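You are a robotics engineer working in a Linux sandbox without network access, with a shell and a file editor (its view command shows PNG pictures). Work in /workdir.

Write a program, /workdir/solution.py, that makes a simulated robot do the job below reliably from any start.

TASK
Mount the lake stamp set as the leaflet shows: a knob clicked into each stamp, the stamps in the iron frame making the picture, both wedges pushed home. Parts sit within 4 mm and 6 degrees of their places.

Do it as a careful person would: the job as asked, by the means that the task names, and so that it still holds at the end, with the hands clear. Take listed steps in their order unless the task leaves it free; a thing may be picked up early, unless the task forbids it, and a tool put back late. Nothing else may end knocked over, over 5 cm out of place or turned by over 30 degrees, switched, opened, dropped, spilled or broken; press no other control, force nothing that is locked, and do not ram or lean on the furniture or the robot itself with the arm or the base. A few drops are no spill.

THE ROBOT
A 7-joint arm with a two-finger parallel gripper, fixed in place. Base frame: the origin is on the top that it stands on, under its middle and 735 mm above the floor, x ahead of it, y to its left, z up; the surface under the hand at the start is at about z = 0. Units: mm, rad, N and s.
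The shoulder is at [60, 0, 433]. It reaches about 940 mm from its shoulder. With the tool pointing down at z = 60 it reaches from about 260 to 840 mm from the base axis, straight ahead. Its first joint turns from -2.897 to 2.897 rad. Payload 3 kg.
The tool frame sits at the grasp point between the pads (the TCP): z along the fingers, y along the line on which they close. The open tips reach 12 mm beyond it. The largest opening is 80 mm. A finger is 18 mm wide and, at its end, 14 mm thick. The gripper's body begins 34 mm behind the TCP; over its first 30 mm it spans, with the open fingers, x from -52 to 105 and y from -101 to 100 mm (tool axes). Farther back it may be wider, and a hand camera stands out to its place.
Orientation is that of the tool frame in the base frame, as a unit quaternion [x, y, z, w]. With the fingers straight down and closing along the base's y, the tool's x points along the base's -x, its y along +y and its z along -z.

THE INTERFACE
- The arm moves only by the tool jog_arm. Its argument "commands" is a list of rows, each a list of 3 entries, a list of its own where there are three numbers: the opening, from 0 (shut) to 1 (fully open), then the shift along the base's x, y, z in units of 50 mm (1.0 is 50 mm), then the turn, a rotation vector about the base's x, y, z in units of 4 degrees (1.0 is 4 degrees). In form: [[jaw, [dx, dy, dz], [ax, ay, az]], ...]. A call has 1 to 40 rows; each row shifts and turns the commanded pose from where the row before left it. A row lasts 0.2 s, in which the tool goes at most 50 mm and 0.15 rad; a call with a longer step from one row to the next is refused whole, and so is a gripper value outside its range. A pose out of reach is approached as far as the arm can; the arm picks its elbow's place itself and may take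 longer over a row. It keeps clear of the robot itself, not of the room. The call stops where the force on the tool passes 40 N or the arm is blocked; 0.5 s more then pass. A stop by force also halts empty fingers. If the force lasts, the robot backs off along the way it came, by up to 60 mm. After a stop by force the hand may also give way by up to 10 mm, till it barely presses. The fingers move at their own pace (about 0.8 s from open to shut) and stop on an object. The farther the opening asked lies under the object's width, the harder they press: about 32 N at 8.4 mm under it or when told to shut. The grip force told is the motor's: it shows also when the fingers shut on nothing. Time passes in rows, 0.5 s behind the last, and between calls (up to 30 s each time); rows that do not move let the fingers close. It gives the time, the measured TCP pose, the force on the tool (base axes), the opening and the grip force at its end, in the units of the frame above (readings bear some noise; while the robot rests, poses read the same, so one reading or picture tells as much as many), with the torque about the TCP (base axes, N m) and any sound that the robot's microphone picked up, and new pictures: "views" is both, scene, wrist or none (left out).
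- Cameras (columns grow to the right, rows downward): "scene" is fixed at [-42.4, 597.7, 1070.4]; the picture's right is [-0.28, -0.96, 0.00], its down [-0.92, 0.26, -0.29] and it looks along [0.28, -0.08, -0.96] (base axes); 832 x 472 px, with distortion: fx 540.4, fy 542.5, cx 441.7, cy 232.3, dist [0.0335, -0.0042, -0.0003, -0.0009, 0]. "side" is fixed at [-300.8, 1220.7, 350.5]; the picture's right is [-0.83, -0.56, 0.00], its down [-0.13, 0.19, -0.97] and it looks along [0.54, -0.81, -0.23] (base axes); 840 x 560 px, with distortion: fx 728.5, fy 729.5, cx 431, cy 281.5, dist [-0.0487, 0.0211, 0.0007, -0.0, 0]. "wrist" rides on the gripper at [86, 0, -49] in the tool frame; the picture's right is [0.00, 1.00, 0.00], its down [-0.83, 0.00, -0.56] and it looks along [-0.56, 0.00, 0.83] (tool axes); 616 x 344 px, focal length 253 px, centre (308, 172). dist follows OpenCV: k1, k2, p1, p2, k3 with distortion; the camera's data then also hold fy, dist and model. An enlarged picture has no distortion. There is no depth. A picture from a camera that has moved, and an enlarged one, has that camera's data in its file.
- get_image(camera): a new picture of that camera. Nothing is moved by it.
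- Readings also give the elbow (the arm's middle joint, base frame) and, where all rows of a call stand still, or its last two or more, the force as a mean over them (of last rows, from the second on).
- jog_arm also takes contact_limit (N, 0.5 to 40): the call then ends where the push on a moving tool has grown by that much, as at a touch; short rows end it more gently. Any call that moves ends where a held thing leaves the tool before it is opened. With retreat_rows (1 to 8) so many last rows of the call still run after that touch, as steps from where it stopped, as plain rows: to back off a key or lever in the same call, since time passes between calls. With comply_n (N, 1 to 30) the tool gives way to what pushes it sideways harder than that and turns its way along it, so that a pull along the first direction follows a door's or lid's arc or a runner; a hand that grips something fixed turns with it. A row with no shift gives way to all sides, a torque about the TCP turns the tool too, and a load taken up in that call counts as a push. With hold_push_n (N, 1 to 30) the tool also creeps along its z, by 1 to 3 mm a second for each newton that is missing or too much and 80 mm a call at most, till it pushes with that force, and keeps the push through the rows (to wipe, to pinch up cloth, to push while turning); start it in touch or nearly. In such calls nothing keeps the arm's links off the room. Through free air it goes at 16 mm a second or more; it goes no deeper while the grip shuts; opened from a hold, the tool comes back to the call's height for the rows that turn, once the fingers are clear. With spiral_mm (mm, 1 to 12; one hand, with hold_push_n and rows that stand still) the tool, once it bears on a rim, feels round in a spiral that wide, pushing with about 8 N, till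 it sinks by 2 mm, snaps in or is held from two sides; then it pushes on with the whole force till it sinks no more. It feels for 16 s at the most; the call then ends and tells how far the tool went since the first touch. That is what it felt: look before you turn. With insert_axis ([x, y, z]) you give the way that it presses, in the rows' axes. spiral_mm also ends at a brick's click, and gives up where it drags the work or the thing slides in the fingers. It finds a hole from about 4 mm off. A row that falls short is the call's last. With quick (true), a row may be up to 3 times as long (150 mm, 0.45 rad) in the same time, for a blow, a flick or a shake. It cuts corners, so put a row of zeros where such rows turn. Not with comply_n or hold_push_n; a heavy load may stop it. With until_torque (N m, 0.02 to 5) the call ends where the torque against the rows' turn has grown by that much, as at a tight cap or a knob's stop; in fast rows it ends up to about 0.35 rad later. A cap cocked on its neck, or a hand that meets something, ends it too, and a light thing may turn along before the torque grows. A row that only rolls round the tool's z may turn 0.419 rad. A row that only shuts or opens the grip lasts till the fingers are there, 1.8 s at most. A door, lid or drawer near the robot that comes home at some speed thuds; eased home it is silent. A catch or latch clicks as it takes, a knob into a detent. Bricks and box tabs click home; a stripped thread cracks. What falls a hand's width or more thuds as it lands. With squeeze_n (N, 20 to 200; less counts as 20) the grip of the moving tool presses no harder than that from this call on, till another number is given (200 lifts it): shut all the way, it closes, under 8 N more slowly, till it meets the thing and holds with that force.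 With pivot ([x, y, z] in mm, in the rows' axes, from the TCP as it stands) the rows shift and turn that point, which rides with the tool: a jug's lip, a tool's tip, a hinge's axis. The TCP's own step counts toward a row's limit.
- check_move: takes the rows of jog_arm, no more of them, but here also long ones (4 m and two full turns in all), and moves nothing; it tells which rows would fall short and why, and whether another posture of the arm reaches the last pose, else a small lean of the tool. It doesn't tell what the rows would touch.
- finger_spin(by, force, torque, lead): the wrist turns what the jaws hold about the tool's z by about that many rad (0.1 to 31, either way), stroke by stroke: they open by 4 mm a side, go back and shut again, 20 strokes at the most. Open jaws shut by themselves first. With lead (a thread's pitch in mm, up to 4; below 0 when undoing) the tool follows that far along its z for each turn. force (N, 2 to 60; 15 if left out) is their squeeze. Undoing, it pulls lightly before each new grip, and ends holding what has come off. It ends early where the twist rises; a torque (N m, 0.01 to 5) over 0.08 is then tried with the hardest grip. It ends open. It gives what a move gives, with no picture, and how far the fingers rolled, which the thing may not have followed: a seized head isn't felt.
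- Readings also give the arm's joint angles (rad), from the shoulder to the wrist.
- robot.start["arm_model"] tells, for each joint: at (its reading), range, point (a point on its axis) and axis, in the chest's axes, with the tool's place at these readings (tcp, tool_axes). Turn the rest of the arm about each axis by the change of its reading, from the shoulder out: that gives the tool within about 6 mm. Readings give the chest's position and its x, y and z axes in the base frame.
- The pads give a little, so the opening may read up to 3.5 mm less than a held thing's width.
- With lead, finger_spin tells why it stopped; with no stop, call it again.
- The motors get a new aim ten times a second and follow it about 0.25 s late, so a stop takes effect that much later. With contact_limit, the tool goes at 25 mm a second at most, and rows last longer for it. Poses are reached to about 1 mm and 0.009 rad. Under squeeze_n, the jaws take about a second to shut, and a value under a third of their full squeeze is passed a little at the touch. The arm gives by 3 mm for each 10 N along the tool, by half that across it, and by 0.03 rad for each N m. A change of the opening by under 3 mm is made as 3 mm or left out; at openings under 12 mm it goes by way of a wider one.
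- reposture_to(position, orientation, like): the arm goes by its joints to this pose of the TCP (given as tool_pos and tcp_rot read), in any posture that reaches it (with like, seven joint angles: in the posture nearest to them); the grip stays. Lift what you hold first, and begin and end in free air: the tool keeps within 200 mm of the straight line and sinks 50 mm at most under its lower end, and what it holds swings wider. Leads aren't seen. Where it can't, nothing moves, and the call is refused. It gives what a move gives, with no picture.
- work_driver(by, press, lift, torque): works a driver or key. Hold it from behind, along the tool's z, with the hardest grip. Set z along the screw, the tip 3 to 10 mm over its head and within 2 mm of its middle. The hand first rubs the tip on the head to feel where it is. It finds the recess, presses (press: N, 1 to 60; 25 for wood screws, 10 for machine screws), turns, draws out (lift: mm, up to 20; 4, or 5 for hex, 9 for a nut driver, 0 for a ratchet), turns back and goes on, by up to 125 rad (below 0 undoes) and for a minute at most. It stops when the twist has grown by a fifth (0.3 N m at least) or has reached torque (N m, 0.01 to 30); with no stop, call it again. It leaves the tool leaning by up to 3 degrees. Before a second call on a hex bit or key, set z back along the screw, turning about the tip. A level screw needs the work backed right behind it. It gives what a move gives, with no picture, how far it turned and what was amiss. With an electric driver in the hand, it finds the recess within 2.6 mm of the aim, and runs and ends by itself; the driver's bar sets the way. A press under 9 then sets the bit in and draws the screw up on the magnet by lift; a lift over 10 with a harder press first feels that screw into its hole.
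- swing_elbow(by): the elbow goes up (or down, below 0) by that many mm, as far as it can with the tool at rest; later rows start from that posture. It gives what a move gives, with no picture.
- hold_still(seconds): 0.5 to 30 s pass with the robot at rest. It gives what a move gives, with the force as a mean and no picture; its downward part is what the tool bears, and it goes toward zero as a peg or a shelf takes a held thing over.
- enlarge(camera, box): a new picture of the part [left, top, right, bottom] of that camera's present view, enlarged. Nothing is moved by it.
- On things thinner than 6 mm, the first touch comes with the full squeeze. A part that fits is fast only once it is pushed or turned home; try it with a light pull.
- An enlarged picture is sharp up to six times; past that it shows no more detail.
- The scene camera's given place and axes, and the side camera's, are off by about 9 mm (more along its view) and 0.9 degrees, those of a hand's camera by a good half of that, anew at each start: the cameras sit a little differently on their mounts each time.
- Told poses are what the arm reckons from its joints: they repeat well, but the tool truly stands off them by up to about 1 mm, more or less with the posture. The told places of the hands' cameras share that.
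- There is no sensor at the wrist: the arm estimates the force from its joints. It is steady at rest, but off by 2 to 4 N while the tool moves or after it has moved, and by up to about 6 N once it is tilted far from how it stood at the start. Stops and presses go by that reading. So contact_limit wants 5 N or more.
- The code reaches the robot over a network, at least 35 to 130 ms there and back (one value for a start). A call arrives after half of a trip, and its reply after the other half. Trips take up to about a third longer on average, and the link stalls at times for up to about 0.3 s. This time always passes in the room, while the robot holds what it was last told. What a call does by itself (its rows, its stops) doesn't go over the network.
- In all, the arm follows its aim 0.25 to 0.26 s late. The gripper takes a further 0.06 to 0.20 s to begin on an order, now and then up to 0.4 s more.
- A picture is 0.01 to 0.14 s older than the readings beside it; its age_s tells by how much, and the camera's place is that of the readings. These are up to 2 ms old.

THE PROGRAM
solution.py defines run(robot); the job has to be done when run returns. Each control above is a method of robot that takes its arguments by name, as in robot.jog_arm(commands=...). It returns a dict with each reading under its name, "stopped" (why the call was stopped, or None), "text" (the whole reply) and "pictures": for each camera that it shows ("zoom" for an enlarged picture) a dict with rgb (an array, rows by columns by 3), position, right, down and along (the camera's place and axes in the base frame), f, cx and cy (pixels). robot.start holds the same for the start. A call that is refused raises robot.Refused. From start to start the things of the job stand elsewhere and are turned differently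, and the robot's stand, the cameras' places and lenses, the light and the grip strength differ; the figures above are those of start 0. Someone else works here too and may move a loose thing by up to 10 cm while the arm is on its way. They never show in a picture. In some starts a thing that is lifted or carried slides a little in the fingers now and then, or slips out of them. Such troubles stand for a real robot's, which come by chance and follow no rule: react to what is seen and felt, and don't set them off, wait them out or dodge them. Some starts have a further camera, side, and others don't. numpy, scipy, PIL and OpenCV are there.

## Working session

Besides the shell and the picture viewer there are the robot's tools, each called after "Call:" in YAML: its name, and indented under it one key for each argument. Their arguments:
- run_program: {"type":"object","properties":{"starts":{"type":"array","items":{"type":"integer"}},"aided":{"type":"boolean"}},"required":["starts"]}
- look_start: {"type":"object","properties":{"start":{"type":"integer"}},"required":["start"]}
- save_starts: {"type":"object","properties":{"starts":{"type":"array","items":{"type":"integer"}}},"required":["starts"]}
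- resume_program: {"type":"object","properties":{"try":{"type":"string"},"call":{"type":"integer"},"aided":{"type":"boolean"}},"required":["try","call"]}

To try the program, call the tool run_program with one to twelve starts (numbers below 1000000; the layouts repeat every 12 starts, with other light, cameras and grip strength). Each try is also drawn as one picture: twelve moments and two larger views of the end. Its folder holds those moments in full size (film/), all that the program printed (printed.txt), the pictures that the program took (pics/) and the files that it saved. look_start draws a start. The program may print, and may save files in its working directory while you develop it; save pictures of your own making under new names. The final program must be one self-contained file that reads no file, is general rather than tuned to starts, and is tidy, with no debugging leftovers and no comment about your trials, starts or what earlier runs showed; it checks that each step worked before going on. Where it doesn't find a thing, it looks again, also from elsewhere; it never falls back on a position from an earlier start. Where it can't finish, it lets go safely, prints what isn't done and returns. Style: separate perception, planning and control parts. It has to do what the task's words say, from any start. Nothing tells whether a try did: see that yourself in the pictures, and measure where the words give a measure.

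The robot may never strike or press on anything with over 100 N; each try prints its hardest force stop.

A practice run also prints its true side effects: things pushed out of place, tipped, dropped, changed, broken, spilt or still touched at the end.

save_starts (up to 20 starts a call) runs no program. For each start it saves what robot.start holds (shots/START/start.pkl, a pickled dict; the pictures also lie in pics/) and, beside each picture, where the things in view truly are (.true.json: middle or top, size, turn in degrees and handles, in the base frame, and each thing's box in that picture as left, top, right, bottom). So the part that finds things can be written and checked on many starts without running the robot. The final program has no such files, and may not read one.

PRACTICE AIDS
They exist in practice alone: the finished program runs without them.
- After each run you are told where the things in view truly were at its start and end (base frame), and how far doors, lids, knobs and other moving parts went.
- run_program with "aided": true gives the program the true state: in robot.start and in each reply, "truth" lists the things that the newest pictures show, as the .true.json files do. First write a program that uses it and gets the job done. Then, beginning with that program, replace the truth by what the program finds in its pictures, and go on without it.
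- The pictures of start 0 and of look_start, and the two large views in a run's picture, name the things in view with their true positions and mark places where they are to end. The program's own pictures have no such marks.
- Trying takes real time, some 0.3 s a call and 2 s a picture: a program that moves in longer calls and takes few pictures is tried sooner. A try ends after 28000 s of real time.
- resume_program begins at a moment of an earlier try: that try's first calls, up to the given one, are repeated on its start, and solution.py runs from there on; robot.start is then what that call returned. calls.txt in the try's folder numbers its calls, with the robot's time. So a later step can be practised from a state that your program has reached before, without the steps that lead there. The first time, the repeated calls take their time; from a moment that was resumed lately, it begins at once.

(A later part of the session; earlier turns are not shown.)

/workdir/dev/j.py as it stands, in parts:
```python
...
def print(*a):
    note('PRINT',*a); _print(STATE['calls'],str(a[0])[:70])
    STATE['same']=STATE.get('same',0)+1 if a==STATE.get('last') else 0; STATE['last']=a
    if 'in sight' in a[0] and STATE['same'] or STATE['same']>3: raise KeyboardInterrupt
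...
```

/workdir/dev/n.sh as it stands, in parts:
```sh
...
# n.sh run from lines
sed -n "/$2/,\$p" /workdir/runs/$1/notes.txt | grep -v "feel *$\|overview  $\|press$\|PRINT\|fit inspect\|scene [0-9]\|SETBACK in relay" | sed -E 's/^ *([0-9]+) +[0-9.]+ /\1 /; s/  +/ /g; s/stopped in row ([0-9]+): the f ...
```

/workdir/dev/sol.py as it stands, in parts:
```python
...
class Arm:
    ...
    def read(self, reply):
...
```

View /workdir/dev/a.png

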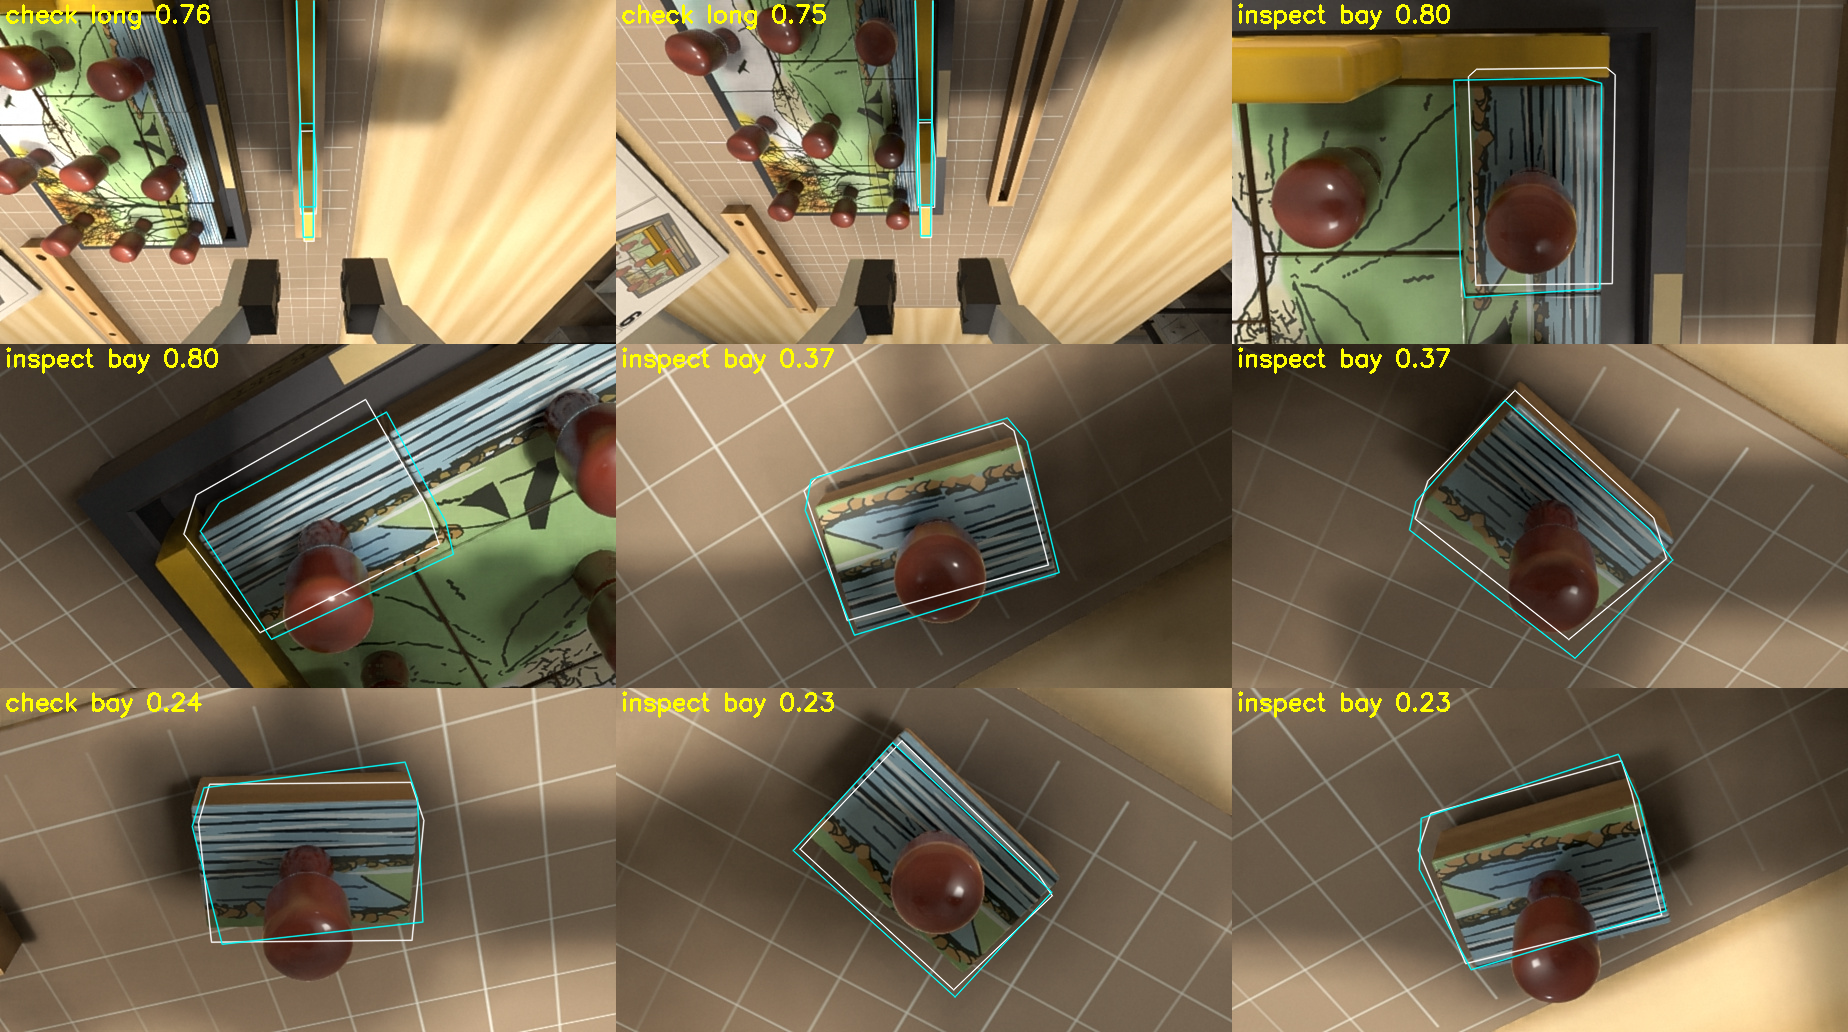

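```bash
cd /workdir/runs; grep -h "fit check long\|fit check short" 025*/notes.txt 026*/notes.txt | sed -E 's/^ *[0-9]+ +[0-9.]+ +//; s/  +/ /g' | cut -c5-130 | sort | head -60; echo; grep -h "fit check_held long\|fit check_held short" 025*/notes.txt 026*/notes.txt | sed -E 's/^ *[0-9]+ +[0-9.]+ +//; s/  +/ /g; s/at \[[^]]*\]//' | cut -c16-150 | sort
```

```text
check long m0.71 at [ -0.7 -55.3 41.6] tilt 1.2 moved [-0.5 -0.4 -0.1] 1.6 err [-1.3 -0.6 -0.9] tt 0 #126
check long m0.75 at [ -6.1 -55.2 51.3] tilt 5.9 moved [ 0.3 -1.9 0. ] 0.5 err [-0.3 -2.6 -0.2] tt 6 #206
check long m0.76 at [ 2.3 -121.6 39. ] tilt 0.1 moved [-1.3 -1.4 0. ] 0.1 err [-2.2 -2.3 0.4] tt 0 #218
check long m0.76 at [ 5.1 -121.7 39. ] tilt 0.1 moved [ 0.3 -4.9 0.1] 0.2 err [ 0.2 -4.7 0.5] tt 0 #202
check long m0.77 at [ 0.1 -121.3 38.9] tilt 0.2 moved [ 0.3 -0.2 -0. ] 0.2 err [-0.4 -0.8 0.6] tt 0 #206
check long m0.77 at [ 2.9 -121.3 39. ] tilt 0.1 moved [ 0.4 -2.7 0. ] 0.2 err [ 0.2 -3.1 0.7] tt 0 #188
check long m0.78 at [ -4.2 -56.9 51.5] tilt 5.4 moved [-0.2 -3.7 0.1] 0.1 err [-0.2 -3.7 0.2] tt 6 #222
check long m0.78 at [ 5.3 -122.1 39. ] tilt 0.1 moved [-0.1 -4.3 0.1] 0.2 err [-0.4 -5. 0.7] tt 0 #218
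check long m0.79 at [ -0.1 -121.7 38.9] tilt 0.1 moved [-0.1 -0. -0. ] 0.3 err [ 0.4 -0. 0.4] tt 0 #223
check long m0.79 at [ -0.4 -121.3 38.9] tilt 0.2 moved [ 0.3 0.1 -0. ] 0.2 err [-0.4 -0.6 1. ] tt 0 #192
check long m0.79 at [ 0.1 -121.6 38.9] tilt 0.2 moved [ 0.4 -0.3 -0. ] 0.4 err [-0.1 -0.3 0.7] tt 0 #204
check long m0.80 at [ 0.3 -121.6 39. ] tilt 0.1 moved [-0. -0.1 -0. ] 0.3 err [-0.3 -0.9 0.9] tt 0 #192
check long m0.80 at [-178.7 -255. 3.9] tilt 90.2 moved [ 0.3 0.6 -0.1] 0.2 err [-0.5 -0.1 0.3] tt 90 #240
check long m0.80 at [-262.7 -125.4 9.7] tilt 89.9 moved [-0.1 0.4 -0.2] 0.0 err [-0.5 -0.3 0.1] tt 90 #273
check long m0.81 at [-113.2 -240. 4.3] tilt 95.1 moved [0.1 1.3 0.2] 0.5 err [-0.2 1. -1.3] tt 93 #237
check long m0.81 at [-242.9 -281.5 3.7] tilt 89.9 moved [ 0.2 0.3 -0.2] 0.4 err [0.1 0.1 0.1] tt 90 #255
check long m0.82 at [-247.7 -281.5 3.7] tilt 90.0 moved [ 0. 0. -0.3] 0.2 err [-0.5 -0.5 0.1] tt 90 #270
check long m0.83 at [ -0.1 -121.1 38.1] tilt 0.9 moved [ 0.6 0.5 -0.1] 1.1 err [-0.2 0.1 -0.3] tt 0 #94
check long m0.83 at [ -0.2 -120.8 36.7] tilt 1.5 moved [0.4 0.5 0.1] 0.8 err [ 0.2 -0.9 -1.5] tt 0 #99
check long m0.83 at [ -1. -56.7 41.7] tilt 1.3 moved [ 1. -0.2 0. ] 1.1 err [-0.1 -0.8 -1.5] tt 0 #102
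check long m0.83 at [ -1.4 -55.7 41.4] tilt 1.4 moved [ 1.2 -0.8 0. ] 1.4 err [-0.1 -1.3 -1.8] tt 0 #105
check long m0.83 at [ 1.1 -120.8 39. ] tilt 0.2 moved [ 1.4 -0.9 0. ] 0.3 err [ 0.8 -0.1 1. ] tt 0 #208
check long m0.84 at [ -1.3 -56.8 43.4] tilt 4.2 moved [-1.1 0.2 -0.1] 0.8 err [-0.2 0.2 -0.3] tt 4 #104
check long m0.84 at [ 0.1 -121. 38.4] tilt 1.0 moved [ 0.8 -0.5 -0.2] 0.4 err [ 0. -0.9 0.1] tt 0 #102
check long m0.84 at [ 2. -119.7 37.1] tilt 3.8 moved [-0.5 -1.8 0. ] 0.4 err [ 0.9 -1.4 -1.1] tt 3 #109
check long m0.85 at [ -0.1 -122.1 38. ] tilt 1.1 moved [-0.5 0.4 -0. ] 0.5 err [-0.1 -0.4 -0.7] tt 0 #101
check long m0.85 at [ -0.7 -120.3 36.2] tilt 0.6 moved [ 1. -0.5 -0. ] 0.6 err [-0.3 0.4 -1.3] tt 0 #119
check long m0.85 at [ 0.4 -120.4 35.7] tilt 1.1 moved [ 1.1 -0.2 0.1] 0.5 err [ 0.6 0.3 -1.8] tt 0 #115
check long m0.85 at [ 0.6 -121.8 35.9] tilt 0.5 moved [-0.9 -0.1 0.1] 0.2 err [-1.8 0.2 -1.6] tt 0 #123
check long m0.86 at [ 0.2 -122.4 37.3] tilt 0.6 moved [-0.3 -0. -0.1] 0.4 err [-0.5 0. -0.9] tt 0 #95
check short m0.79 at [213.3 129.2 38.9] tilt 0.2 moved [-0.1 1.3 -0. ] 0.3 err [0. 1.1 0.6] tt 0 #214
check short m0.79 at [213.8 128.7 38.9] tilt 0.3 moved [ 1. 0.8 -0.1] 0.5 err [1.3 0.4 0.5] tt 0 #202
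check short m0.80 at [213.5 128.3 38.9] tilt 0.2 moved [ 1.2 0.9 -0. ] 0.7 err [1.3 0.7 1. ] tt 0 #188
check short m0.80 at [214.2 127.6 38.9] tilt 0.2 moved [ 0. 1.6 -0. ] 0.7 err [0.2 1.2 0.4] tt 0 #207
check short m0.81 at [213.9 128.8 38.9] tilt 0.3 moved [-0. 1.2 -0. ] 0.3 err [0.4 1.1 0.4] tt 0 #197
check short m0.81 at [214.2 128.7 38.9] tilt 0.2 moved [ 0.8 0.5 -0. ] 0.6 err [ 1.1 -0.2 0.9] tt 0 #188
check short m0.81 at [216.7 128.1 44.6] tilt 7.3 moved [ 0.2 -0.2 0. ] 0.3 err [ 0.6 -0.3 -0.9] tt 7 #219
check short m0.82 at [213.7 128.1 38.9] tilt 0.1 moved [-0.2 1.5 -0. ] 0.4 err [-0.2 1.3 0.6] tt 0 #200
check short m0.82 at [213.9 128.2 38.9] tilt 0.1 moved [ 0.7 0.6 -0. ] 0.5 err [0.8 0.4 0.3] tt 0 #214
check short m0.83 at [215.2 128.4 38.9] tilt 0.2 moved [ 0.1 0. -0. ] 0.5 err [ 0.1 -0.2 0.7] tt 0 #184
check short m0.85 at [214.7 128.9 37.9] tilt 0.6 moved [ 0.6 -0.4 -0.1] 0.9 err [ 0.9 -0.4 -0.4] tt 0 #99
check short m0.85 at [215. 131.1 36.6] tilt 1.8 moved [ 0.5 0. -0.1] 0.4 err [ 0.9 0.6 -0.9] tt 2 #112
check short m0.87 at [214.3 129.9 36.8] tilt 0.7 moved [ 0.8 -0.6 -0. ] 0.4 err [ 0.7 -0.9 -1.4] tt 0 #96
check short m0.87 at [215. 128.1 38. ] tilt 0.7 moved [-0.2 0.1 -0.1] 0.4 err [-0.6 0.5 -0.4] tt 0 #91
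check short m0.87 at [215. 128.7 37.3] tilt 0.6 moved [ 0.6 -0. -0.1] 0.8 err [ 0.6 0.1 -0.9] tt 0 #92
check short m0.87 at [215.2 129.7 38.9] tilt 0.2 moved [ 0.7 0.3 -0. ] 0.5 err [0.9 0.5 0.9] tt 0 #204
check short m0.87 at [215.5 130.5 36.2] tilt 0.6 moved [ 0.9 -0.1 -0. ] 0.7 err [ 1.4 1.1 -1.3] tt 0 #104
check short m0.88 at [215.4 128.7 36.8] tilt 1.1 moved [ 0.6 -0.4 -0. ] 0.3 err [-0.4 0.2 -0.8] tt 0 #100
check short m0.88 at [215.5 128.9 37.4] tilt 0.7 moved [ 0.4 -0.5 -0. ] 0.4 err [ 0.9 -1.3 -1.3] tt 0 #98
check short m0.89 at [214.5 128.9 36.7] tilt 0.4 moved [-0.6 -0.2 0. ] 0.4 err [-0.3 0.1 -0.8] tt 0 #108

long m0.76  tilt 1.4 moved [ 0.5 0.9 -6.4] 1.6 err [-0.1 0.6 -5.5] tt 0 SLIDE [-0.3 -0.6 -0.9] #207
long m0.76  tilt 1.8 moved [ 0.9 0.3 -3.4] 1.6 err [3.7 4. 0.3] tt 5 SLIDE [ 0.7 -4.6 -3.7] #220
long m0.76  tilt 3.0 moved [ 0.1 1.8 -1. ] 2.9 err [-0.2 -3.2 -0.7] tt 0 SLIDE [-0.3 -5. -0.3] #203
long m0.76  tilt 5.2 moved [-0.1 -3.2 0.3] 5.5 err [-0.1 -5.4 0.5] tt 0 SLIDE [-0. -2.2 -0.1] #207
long m0.77  tilt 4.4 moved [-0. 2.7 -1. ] 4.5 err [-0.2 -1.1 -0.1] tt 1 SLIDE [-0.2 -3.8 -0.9] #223
long m0.77  tilt 6.7 moved [ 0.1 3.8 -1.1] 6.7 err [-0.6 -1.8 -0.9] tt 1 SLIDE [-0.7 -5.6 -0.1] #219
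long m0.78  tilt 3.3 moved [-1.2 0.5 -0.5] 3.2 err [-1.1 0.7 -0.8] tt 1 SLIDE [ 0.2 -0. 0.4] #95
long m0.78  tilt 4.5 moved [-1.7 -1.9 0.2] 4.4 err [-3.7 -4.3 1. ] tt 0 SLIDE [ 0.2 -3.1 -0.7] #219
long m0.79  tilt 0.2 moved [0.3 0.1 0.6] 0.4 err [-1.5 0.5 -1.7] tt 4 SLIDE [0.3 1.8 2.3] #121
long m0.79  tilt 1.3 moved [-0.5 0.5 -2.9] 1.4 err [-0.1 -0.1 -2.7] tt 0 SLIDE [ 0.5 -0.6 -0.2] #224
long m0.79  tilt 3.0 moved [-1. 0.4 0.3] 3.0 err [-2.2 0.3 -0.5] tt 1 SLIDE [-0.2 1.2 0.8] #127
long m0.80  tilt 0.4 moved [ 0. 0.1 -0.1] 0.8 err [ 1.3 0.3 -1.6] tt 5 SLIDE [-0.1 1.2 1.5] #117
long m0.80  tilt 1.1 moved [ 0.2 0.6 -2.6] 1.1 err [ 1.2 -0.7 -1.5] tt 0 SLIDE [ 1.7 -0.2 -1.1] #193
long m0.80  tilt 3.6 moved [ 1.3 0.4 -0. ] 3.7 err [ 2.2 0.6 -2.6] tt 1 SLIDE [-0.2 0.9 2.5] #120
long m0.80  tilt 4.4 moved [-0.1 2.6 -4.3] 4.5 err [ 0.1 6.1 -4.2] tt 2 SLIDE [-0.2 -3.5 -0.1] #208
long m0.80  tilt 4.4 moved [-1.3 0.8 -1. ] 4.2 err [ 0.2 1.1 -1. ] tt 0 SLIDE [ 1.3 -0.9 -0. ] #105
long m0.81  tilt 0.3 moved [-0.4 0.2 0.8] 0.4 err [ 1.4 -1.3 -1.6] tt 4 SLIDE [-0.2 2.3 2.4] #107
long m0.81  tilt 1.0 moved [ 0.2 -0.5 -0.4] 1.0 err [ 0.5 -0.4 0.2] tt 1 SLIDE [-0.3 0.1 -0.6] #274
long m0.81  tilt 1.8 moved [-0. 1.1 -1.6] 1.8 err [ 0. 0.3 -1.7] tt 1 SLIDE [ 0. -0.8 0.1] #205
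long m0.81  tilt 3.2 moved [ 1.2 -0.4 -1.6] 3.3 err [ 1.3 -1.8 -2.3] tt 1 SLIDE [0.9 1.1 0.8] #110
long m0.81  tilt 3.3 moved [-0.9 0.5 -0.9] 3.3 err [-0.4 1.2 -1.1] tt 1 SLIDE [0.8 0.1 0.2] #102
long m0.81  tilt 4.1 moved [-1.5 -0.4 0.1] 4.2 err [-2. 0.1 -1.3] tt 1 SLIDE [0.5 0.5 1.4] #116
long m0.81  tilt 4.2 moved [-1.4 0.6 -0.3] 4.3 err [-2. 1.9 -2.5] tt 1 SLIDE [0.5 1.4 2.2] #106
long m0.82  tilt 0.8 moved [ 0.2 0.2 -3.1] 0.6 err [ 0.4 0.1 -2. ] tt 0 SLIDE [ 0.2 -0. -1.2] #193
long m0.82  tilt 1.3 moved [-0.4 0.2 0.9] 1.5 err [-1.3 0.9 -0.7] tt 1 SLIDE [0.6 0.9 1.6] #124
long m0.82  tilt 2.9 moved [-1. 0. -0.5] 3.0 err [-1.5 -0.4 -2.4] tt 1 SLIDE [-0.4 0.5 1.8] #96
long m0.82  tilt 3.7 moved [ 0.3 2.2 -1.8] 3.7 err [ 0.8 -1. -1.2] tt 0 SLIDE [ 0.5 -3.2 -0.5] #189
long m0.82  tilt 3.7 moved [-0.7 1. -0.8] 3.3 err [-0.5 0.2 -1.2] tt 1 SLIDE [-0.5 -0.7 0.5] #103
long m0.83  tilt 2.0 moved [0.9 0.1 0.1] 2.1 err [ 0.8 -0.9 -1.1] tt 1 SLIDE [0.7 0.6 1.2] #100
long m0.83  tilt 2.4 moved [ 1.1 -0.2 -0.2] 2.8 err [ 1.3 -1. -1.6] tt 1 SLIDE [0.4 0.7 1.4] #103
long m0.85  tilt 1.8 moved [ 0.1 -0.9 -0.8] 1.9 err [ 0.8 -2. 0.4] tt 0 SLIDE [ 0.7 -1.1 -1.2] #209
short m0.70  tilt 3.6 moved [ 0.1 1.2 -0.7] 3.4 err [-0.5 2.1 -1.6] tt 1 SLIDE [-0.6 0.9 0.9] #101
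short m0.71  tilt 2.1 moved [ 1.2 0.1 -11.1] 2.1 err [ 2.7 -0.2 -11. ] tt 0 SLIDE [ 0.3 1.5 -0. ] #198
short m0.72  tilt 1.2 moved [ 0.7 -0.3 -6.3] 1.3 err [ 1. -0.1 -7. ] tt 1 SLIDE [-0.2 0.3 0.7] #215
short m0.72  tilt 2.3 moved [ 1.3 -0.7 -9.8] 2.5 err [ 1. -1.1 -9. ] tt 1 SLIDE [ 0.5 0.1 -0.8] #203
short m0.72  tilt 2.9 moved [-0.1 1.1 -0.2] 3.1 err [-0.7 2.3 -2.1] tt 0 SLIDE [-0.6 1.2 1.9] #109
short m0.72  tilt 3.3 moved [-0.2 1.1 -1.4] 3.2 err [-0.3 1.7 -2.1] tt 1 SLIDE [-0.1 0.6 0.7] #93
short m0.73  tilt 1.5 moved [ 0.4 -0.6 -8.4] 1.3 err [ 0.9 -1.3 -7.2] tt 0 SLIDE [ 0.1 0.8 -1.3] #189
short m0.73  tilt 2.1 moved [ 1.4 0. -3.1] 1.8 err [ 3.7 0.1 -13.7] tt 2 SLIDE [-0.1 2.4 10.6] #199
short m0.74  tilt 1.5 moved [ 0.8 -0.2 -1.8] 1.5 err [ 0.6 0. -2.6] tt 0 SLIDE [-0.3 -0.2 0.7] #220
short m0.75  tilt 2.4 moved [ 0.4 0.8 -0.9] 2.3 err [ 1.8 1.3 -2.5] tt 1 SLIDE [0.6 1.4 1.6] #99
short m0.75  tilt 2.7 moved [ 0.3 1. -0.6] 2.6 err [ 1.3 1.5 -1.7] tt 0 SLIDE [0.3 1.1 1.1] #97
short m0.75  tilt 2.8 moved [ 1.6 0. -6.7] 2.8 err [ 1.1 0.3 -5.7] tt 0 SLIDE [-0.3 -0.5 -1. ] #185
short m0.76  tilt 2.9 moved [ 0.1 1.1 -1. ] 3.1 err [-0.3 1.4 -1.2] tt 0 SLIDE [-0.4 0.2 0.2] #92
short m0.77  tilt 1.9 moved [ 1. 0.2 -2.6] 1.9 err [ 1.9 1. -1.4] tt 0 SLIDE [-0.8 0.9 -1.2] #205
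short m0.77  tilt 2.1 moved [ 0.5 0.7 -1. ] 2.4 err [ 1. 1.7 -1.4] tt 1 SLIDE [-0.3 1.1 0.4] #100
short m0.79  tilt 0.4 moved [ 0.3 -0.2 -2.3] 0.6 err [-1.2 -0.3 -1.4] tt 0 SLIDE [-0.2 1.5 -0.9] #201
short m0.79  tilt 0.8 moved [ 0.4 -0.1 -1.9] 0.8 err [ 0.1 0.2 -1. ] tt 1 SLIDE [ 0. 0.5 -0.9] #215
short m0.79  tilt 1.2 moved [ 0.4 -0.4 -2.4] 1.0 err [-0.1 0.6 -1. ] tt 0 SLIDE [ 0.3 1.1 -1.4] #189
short m0.81  tilt 3.4 moved [-1.2 0.3 0.9] 3.5 err [-1.1 -0.2 -1.4] tt 1 SLIDE [-0.5 -0.2 2.3] #106
short m0.83  tilt 1.5 moved [ 0.2 -0.1 -0.8] 1.0 err [ 2.9 1.2 -2.8] tt 2 SLIDE [-1.2 2.7 2. ] #102
short m0.84  tilt 0.9 moved [ 0.3 -0.2 -0.8] 1.2 err [ 2.5 0.9 -2.7] tt 3 SLIDE [-1.1 2.2 1.9] #110
short m0.85  tilt 2.5 moved [ 0.4 -0.9 1.1] 2.6 err [ 0.2 -1.4 0.1] tt 1 SLIDE [0.1 0.5 1. ] #105
short m0.86  tilt 1.8 moved [ 0.2 -0.7 0.2] 2.0 err [ 0.2 -1.7 -0.4] tt 1 SLIDE [0. 0.9 0.6] #113
```

```bash
cd /workdir/dev; cat ../runs/026_start31/printed.txt | head -50; grep -n "follow" ../runs/026_start31/notes.txt | sed -E 's/np.float64//; s/array//; s/  +/ /g' | head -30
```

```text
225 cloud stamp: the part has slipped out of the fingers
517 bird knob: the knob has not clicked into the bird stamp
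574 bird stamp: the fingers have met something behind the bird stamp
612 bird stamp: the knob is not where it was
730 bird knob: the knob has missed its hole
755 putting back: the knob has missed its hole
784 bird knob: the part has slipped out of the fingers
849 bird knob: the knob has missed its hole
990 trunk stamp: the trunk stamp is not where it was
1130 trunk knob: the knob has missed its hole
1156 putting back: the knob has missed its hole
1199 trunk knob: the knob is not where it was
1270 trunk knob: the knob has missed its hole
1295 putting back: the part has slipped out of the fingers
1328 trunk knob: the knob is not where it was
1366 trunk knob: the part has slipped out of the fingers
1397 trunk knob: the fingers have met something at the knob
1454 trunk knob: the fingers have missed the knob
1514 trunk knob: the knob is not where it was
1579 trunk knob: the knob has missed its hole
1705 hillside knob: the knob has not clicked into the hillside stamp
2254 Not done: hillside stamp, hillside knob, peak knob, ripple stamp, shor
119: 249 415.4 follow (([-0.5, -1.2, 0. ]), (-0.11))
194: 357 646.5 follow (([0.3, 0.4, 0. ]), (0.03))
306: 530 933.1 follow (([-0.1, 0.8, 0. ]), (0.09))
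332: 568 1001.4 follow (([0.1, 5.7, 0. ]), (2.38))
350: 587 1037.2 follow (([-0. , -0.4, 0. ]), (-0.09))
368: 608 1072.2 follow (([0.3, 0.9, 0. ]), (0.39))
387: 625 1096.8 follow (([-0., 0., 0.]), (0.12))
442: 698 1231.8 follow (([0.6, 0. , 0. ]), (0.05))
511: 774 1357.0 follow (([ 0.2, -0. , 0. ]), (0.03))
534: 802 1403.4 follow (([-0.1, -0. , 0. ]), (0.03))
589: 869 1529.1 follow (([-0. , 0.1, 0. ]), (0.08))
609: 896 1579.8 follow (([-0.1, 0.2, 0. ]), (0.02))
627: 917 1615.7 follow (([0.3, 0.3, 0. ]), (0.0))
677: 986 1743.6 follow (([0.5, 1.2, 0. ]), (0.0))
692:1003 1772.2 follow (([-0.1, -0.1, 0. ]), (0.07))
743:1082 1910.8 follow (([0. , 0.2, 0. ]), (0.02))
825:1175 2082.1 follow (([-0.4, -0.3, 0. ]), (0.05))
855:1212 2147.2 follow (([-0.5, -0.4, 0. ]), (0.08))
952:1324 2329.5 follow (([-0.3, -0.7, 0. ]), (0.14))
971:1341 2365.0 follow (([-0.4, 0.1, 0. ]), (0.07))
1009:1390 2463.8 follow (([-0.7, -0.9, 0. ]), (0.04))
1033:1410 2508.7 follow (([-0.3, 0. , 0. ]), (-0.0))
1078:1467 2631.9 follow (([-0.3, -0.2, 0. ]), (0.09))
1130:1527 2750.5 follow (([-0.9, -0.6, 0. ]), (0.08))
1192:1599 2888.5 follow (([-0.5, -1. , 0. ]), (0.14))
1273:1718 3118.0 follow (([-0.4, -0.6, 0. ]), (-0.09))
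1340:1880 3426.9 follow (([-0.2, -0. , 0. ]), (-0.09))
1358:1902 3468.2 follow (([0.1, 0.2, 0. ]), (-0.12))
```

```bash
cd /workdir/dev; sed -n '255,505p' ../runs/026_start31/notes.txt | grep -v "feel *$\|overview  $\|press *$\|PRINT\|fit inspect\|scene [0-9]\|SETBACK in relay\|fit review\|fit settled" | sed -E 's/^ *([0-9]+) +[0-9.]+ /\1 /; s/  +/ /g; s/stopped in row ([0-9]+): the force on the tool changed b/touch\1/; s/ heard None//; s/np.float64//; s/array//' | cut -c1-130
```

```text
450 stand
455 ! jog_arm touch8y f [-0.2, 0.5, -1.1] w 15.7 at [-211.1 120.3 53.2]
455 feel -> 8.3 f [-0.2 0.5 -1.1] w 15.7
458 ! jog_arm touch8y f [-1.1, 1.4, -0.2] w 15.7 at [-212.7 123.4 55.2]
458 feel -> 10.4 f [-1.1 1.4 -0.2] w 15.7
461 feel -> 1.0 f [0. 0.9 1.7] w 15.7
463 grip knob cost 0.8 open 31.0 tilt 0
468 fit check knob m0.91 at [-214.9 126.3 28.5] tilt 0.0 moved [ 1.3 -0.1 -0. ] 0.5 err [0.9 1.1 1.3] tt 0 #87
470 feel -> 1.2 f [-0.4 1. 1.2] w 30.7
471 hold w 15.8 of 17.0
472 click_knob bird
475 fit check bird m0.91 at [49.6 43.3 19.8] tilt 0.5 moved [ 0.4 -1.6 0. ] 0.3 err [ 0. -0.2 0.6] tt 0 #88
477 ! jog_arm touch9y f [-1.2, 0.1, 0.5] w 15.8 at [47.5 45.8 66.3]
477 feel -> 9.1 f [-1.2 0.1 0.5] w 15.8
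480 ! jog_arm touch9y f [0.9, 0.6, 1.6] w 15.8 at [50. 42.3 67. ]
480 feel -> 9.3 f [0.9 0.6 1.6] w 15.8
483 ! jog_arm touch10 f [-0.5, 0.8, 2.2] w 15.8 at [48.3 45.9 66. ]
483 feel -> 8.3 f [-0.5 0.8 2.2] w 15.8
486 ! jog_arm touch9y f [0.2, 0.6, 0.5] w 15.8 at [50.7 44.6 65.4]
486 feel -> 7.7 f [0.2 0.6 0.5] w 15.8
489 ! jog_arm touch11 f [-0.4, -0.3, -0.2] w 15.8 at [47.2 44.2 64.2]
489 feel -> 6.7 f [-0.4 -0.3 -0.2] w 15.8
492 ! jog_arm touch12 f [-0.2, -0.4, 0.1] w 15.8 at [49.5 42.7 62.4]
492 feel -> 5.6 f [-0.2 -0.4 0.1] w 15.8
495 feel -> 3.8 f [ 0.7 -0.3 8.3] w 15.8
503 press -> False z 48.3 f [1.7 1.5 4.8]
508 feel -> 0.7 f [-0.1 0.4 0.7] w 0.0
516 press -> False z 62.5 f [0.9 0.2 0.6]
517 SETBACK in click_knob the knob has not clicked into the bird stamp
517 ===== bird knob
523 accept True knob m0.85 at [47.6 48. 35.1] tilt 128 err [0.7 0.9 1. ] tt 130
523 review_frame
530 follow (([-0.1, 0.8, 0. ]), (0.09))
536 accept False bird m0.20 at [47.7 45.6 21. ] tilt 0 err [19.4 7.7 1.8] tt 0
536 search
546 accept True bird m0.82 at [54.8 24.8 21. ] tilt 0 err [-1.5 0.8 1.8] tt 0
546 nudge? knob
546 nudge? bird [ 6. -18.4 -0. ] [ 0. -0. 2.]
546 shove bird cost 2.0 open 0.0 tilt 15 cost 2.0 open 0.0 tilt 15
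552 feel -> 0.7 f [-0.8 0.8 -0.2] w 0.0
553 feel -> 2.4 f [-6.3 0. -0.4] w 0.0
561 accept True bird m0.91 at [55. 39.7 21. ] tilt 0 err [0.4 0.5 1.8] tt 0
561 ===== bird stamp
561 review_frame
568 follow (([0.1, 5.7, 0. ]), (2.38))
568 nudge? knob
568 nudge? bird [ 6.2 -3.5 -0. ] [0. 0. 0.3]
568 shove bird cost 2.0 open 0.0 tilt 15 cost 2.0 open 0.0 tilt 15
573 ! jog_arm touch8y f [-0.9, 0.5, 0.5] w 0.0 at [54.9 7.8 41. ]
573 feel -> 14.1 f [-0.9 0.5 0.5] w 0.0
574 SETBACK in shove the fingers have met something behind the bird stamp
574 ===== bird stamp
580 accept True bird m0.92 at [56.2 31.5 21. ] tilt 0 err [0.3 0.5 1.8] tt 0
580 review_frame
587 follow (([-0. , -0.4, 0. ]), (-0.09))
587 nudge? knob
587 nudge? bird [ 7.4 -11.7 -0. ] [ 0. 0. -1.7]
587 shove bird cost 3.0 open 0.0 tilt 0 cost 2.7 open 0.0 tilt 0
592 feel -> 0.4 f [ 0. -0.3 1.3] w 0.0
593 ! jog_arm touch5y f [-0.8, -0.8, 0.4] w 0.0 at [56.1 1.9 25.3]
593 feel -> 8.9 f [-0.8 -0.8 0.4] w 0.0
601 accept True bird m0.86 at [55.8 34.1 21. ] tilt 0 err [-0.2 0. 1.8] tt 0
601 ===== bird stamp
601 review_frame
608 follow (([0.3, 0.9, 0. ]), (0.39))
608 nudge? knob
608 nudge? bird [ 7.1 -9.1 -0. ] [0. 0. 1.4]
608 relay knob
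608 grip knob cost 5.0 open 30.1 tilt 15
612 fit check knob m0.34 at [48.8 56. 35.1] tilt 127.8 moved [ 8. -0.8 -0. ] 8.8 err [-2.3 7. 7.9] tt 45 #111
612 SETBACK in grip the knob is not where it was
612 ===== bird stamp
618 accept True knob m0.88 at [55.8 57.4 26.6] tilt 46 err [-0.6 0.1 -0.5] tt 45
618 review_frame
625 follow (([-0., 0., 0.]), (0.12))
625 nudge? knob
625 nudge? bird [ 7.1 -9.1 -0. ] [0. 0. 1.4]
625 relay knob
625 grip knob cost 5.1 open 30.8 tilt 15
629 fit check knob m0.87 at [55.5 57.3 26.7] tilt 46.1 moved [-0.1 0.3 0. ] 0.6 err [-0.7 0.4 -0.5] tt 45 #117
631 feel -> 0.8 f [0.4 1.1 0.3] w 30.4
632 hold w 15.7 of 16.8
633 lay_down
637 feel -> 0.8 f [0.1 0.1 0.3] w 15.4
645 accept True knob m0.85 at [-177.3 -117.1 13.4] tilt 81 err [-0.4 0.1 1.2] tt 81
645 ===== bird stamp
645 nudge? bird [ 7.1 -9.1 -0. ] [0. 0. 1.4]
645 relay bird
645 shove bird cost 4.5 open 0.0 tilt 15 cost 4.7 open 0.0 tilt 15
650 feel -> 1.9 f [ 1. -0.8 5.9] w 0.0
651 ! jog_arm touch9y f [1.0, -0.9, 3.5] w 0.0 at [55.4 33.9 42. ]
651 feel -> 4.3 f [ 1. -0.9 3.5] w 0.0
659 accept False bird m0.52 at [59.1 5.9 28.1] tilt 70 err [-6.9 -3.5 8.9] tt 0
659 ===== bird stamp
659 search
669 accept True bird m0.95 at [55.6 12.3 20. ] tilt 1 err [-0.7 0.3 0.8] tt 0
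669 nudge? bird [ 6.8 -31.1 -1. ] [0.9 0.1 1.4]
669 grip bird cost 1.2 open 49.0 tilt 1
673 fit check bird m0.86 at [55.2 12.2 20. ] tilt 1.0 moved [-0.1 0.3 -0. ] 0.1 err [-0.8 0.7 0.8] tt 0 #125
675 feel -> 0.7 f [0.4 0.4 2. ] w 48.8
676 hold w 34.6 of 35.0
677 set_stamp 
680 fit check_held bird m0.71 at [49. 42.9 82. ] tilt 0.4 moved [0. 0. 0.1] 0.1 err [-0.4 1.3 0.8] tt 1 SLIDE [-0.4 1.3 -0.7] #126
682 feel -> 1.1 f [-0.6 -0.1 2.6] w 34.6
691 accept True bird m0.93 at [49.6 42.7 19.3] tilt 1 err [-0.6 0.7 0.1] tt 0
691 ===== bird knob
691 review_frame
698 follow (([0.6, 0. , 0. ]), (0.05))
698 grip knob cost 0.8 open 31.0 tilt 50
702 fit check knob m0.90 at [-177.9 -117. 13.4] tilt 81.0 moved [ 0. 0.6 -0. ] 0.2 err [-0.4 0.7 1.2] tt 81 #132
704 feel -> 1.0 f [0.1 0.1 1.9] w 31.2
705 hold w 15.7 of 17.0
706 stand
710 ! jog_arm touch5y f [-0.2, -0.1, 1.5] w 15.7 at [-210.6 121.4 53.7]
710 feel -> 10.0 f [-0.2 -0.1 1.5] w 15.7
713 ! jog_arm touch7y f [-0.3, -0.5, 0.5] w 15.7 at [-211.8 121.9 53.6]
713 feel -> 9.8 f [-0.3 -0.5 0.5] w 15.7
716 ! jog_arm touch9y f [0.5, 1.7, -0.3] w 15.7 at [-209.1 119.4 53.6]
716 feel -> 9.8 f [ 0.5 1.7 -0.3] w 15.7
719 ! jog_arm touch8y f [-0.3, 0.2, 0.6] w 15.7 at [-210.6 119.8 53.5]
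719 feel -> 9.7 f [-0.3 0.2 0.6] w 15.7
722 ! jog_arm touch9y f [0.9, 0.4, -0.3] w 15.7 at [-209.9 121.6 53.8]
722 feel -> 10.1 f [ 0.9 0.4 -0.3] w 15.7
725 ! jog_arm touch7y f [0.4, 0.3, 1.3] w 15.7 at [-212.3 124.1 53.7]
725 feel -> 10.0 f [0.4 0.3 1.3] w 15.7
728 ! jog_arm touch8y f [0.3, 1.2, 0.9] w 15.7 at [-207.3 118.5 53.6]
728 feel -> 9.8 f [0.3 1.2 0.9] w 15.7
730 SETBACK in stand the knob has missed its hole
730 ===== bird knob
731 ===== putting back
731 stand
735 ! jog_arm touch8y f [-0.9, 1.2, 1.5] w 15.7 at [-163.5 119. 53. ]
735 feel -> 9.2 f [-0.9 1.2 1.5] w 15.7
738 ! jog_arm touch8y f [0.8, 0.2, 0.6] w 15.7 at [-164.7 120.2 52.8]
738 feel -> 9.0 f [0.8 0.2 0.6] w 15.7
741 ! jog_arm touch6y f [0.8, 0.4, 1.2] w 15.7 at [-162.7 116.9 53. ]
741 feel -> 9.3 f [0.8 0.4 1.2] w 15.7
744 ! jog_arm touch7y f [-0.8, 0.6, 1.3] w 15.7 at [-166.5 117.8 53. ]
744 feel -> 9.3 f [-0.8 0.6 1.3] w 15.7
747 ! jog_arm touch8y f [-0.6, 1.3, 0.5] w 15.7 at [-161.2 119.1 52.7]
747 feel -> 9.0 f [-0.6 1.3 0.5] w 15.7
750 ! jog_arm touch9y f [-1.0, -0.2, 0.4] w 15.7 at [-165.2 123.2 52.9]
750 feel -> 9.2 f [-1. -0.2 0.4] w 15.7
753 ! jog_arm touch7y f [0.6, 0.5, 0.6] w 15.7 at [-163.3 113.9 52.8]
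753 feel -> 9.1 f [0.6 0.5 0.6] w 15.7
755 SETBACK in stand the knob has missed its hole
755 lay_down
759 feel -> 1.4 f [0. 0.5 1.1] w 15.7
```

```bash
cd /workdir/dev; cat > st.py <<'E'
import sys,re,glob
for d in sorted(sum([glob.glob('/workdir/runs/%s*'%a) for a in sys.argv[1:]],[])):
    try: L=open(d+'/notes.txt').read().split('\n')
    except: continue
    out=[];cur=None
    for l in L:
        w=l.split()
        if len(w)<3: continue
        if w[2] in('stand','click_knob'): cur=[w[2][0],[]]; out.append(cur)
        elif w[2] in('grip','=====','press','lay_down'): cur=None
        elif cur and w[2]=='feel' and '->' in l: cur[1].append(float(w[4]))
        if 'slipped' in l and 'PRINT' in l: out.append(['SLIP',[]])
    print(d.split('/')[-1],L[-2].split()[0],' '.join(k+(str(len(v)) if len(v)>1 else '')+('!' if v and v[-1]>4.5 else '') for k,v in out))
E
python3 st.py 025 026
```

```text
025_start0 1299 s c s c s c s c s c s c s c s c s c s6 s2 s6 s6 s2
025_start2 987 s c s c s c3 s c s c s c s c s c s c
025_start4 1206 s c3 s c s c3 s c SLIP s c s SLIP s c s c SLIP SLIP
025_start5 1103 s c6! s7! s c3 s c s c s2 c s c s c s c s c s c s c
025_start6 1142 s c s SLIP s c s c SLIP c s c s c s c s c SLIP s c s c s6
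025_start7 852 s c s c3 s c s c s c s c
025_start8 1107 s SLIP c s c3 s c3 s3 c s c s c s3 c s3 c s c
025_start9 954 s c s c s c s c s c s c s c s c s c
026_start24 1079 s c s c s c s c s c s c SLIP s c s c s3 c
026_start25 1055 s c s c s c s c s c s c s c s SLIP s c s2 c
026_start26 1131 s SLIP s c s c s3 c SLIP s c SLIP c2 s c s c s c s c s c SLIP
026_start27 1277 s c s c s c s c s c s c s c s c s c s
026_start28 1160 SLIP s c s c s c s c s c s c SLIP SLIP s c s c s c
026_start29 1055 s c s c s c s c s c s c s c3 s c s c3
026_start30 1026 s SLIP s c s c s c s c s c s c s c s c s c
026_start31 2254 SLIP s c s c2 s3 c7 s7! s7! s SLIP s c7! s3 s3 c s c7! s7! s s7! s7! SLIP s c SLIP s s4 s7! s c s c5
026_start32 1309 s c s c s c s c4 s c s c s c s c s SLIP c s7! SLIP SLIP
026_start33 1017 s c s c s c s c s c s c s c s c s c
026_start34 1083 s c s c s c s c s c s7 c SLIP s c s c s c6
026_start35 781 s c s c s c s c s c s c s c
```

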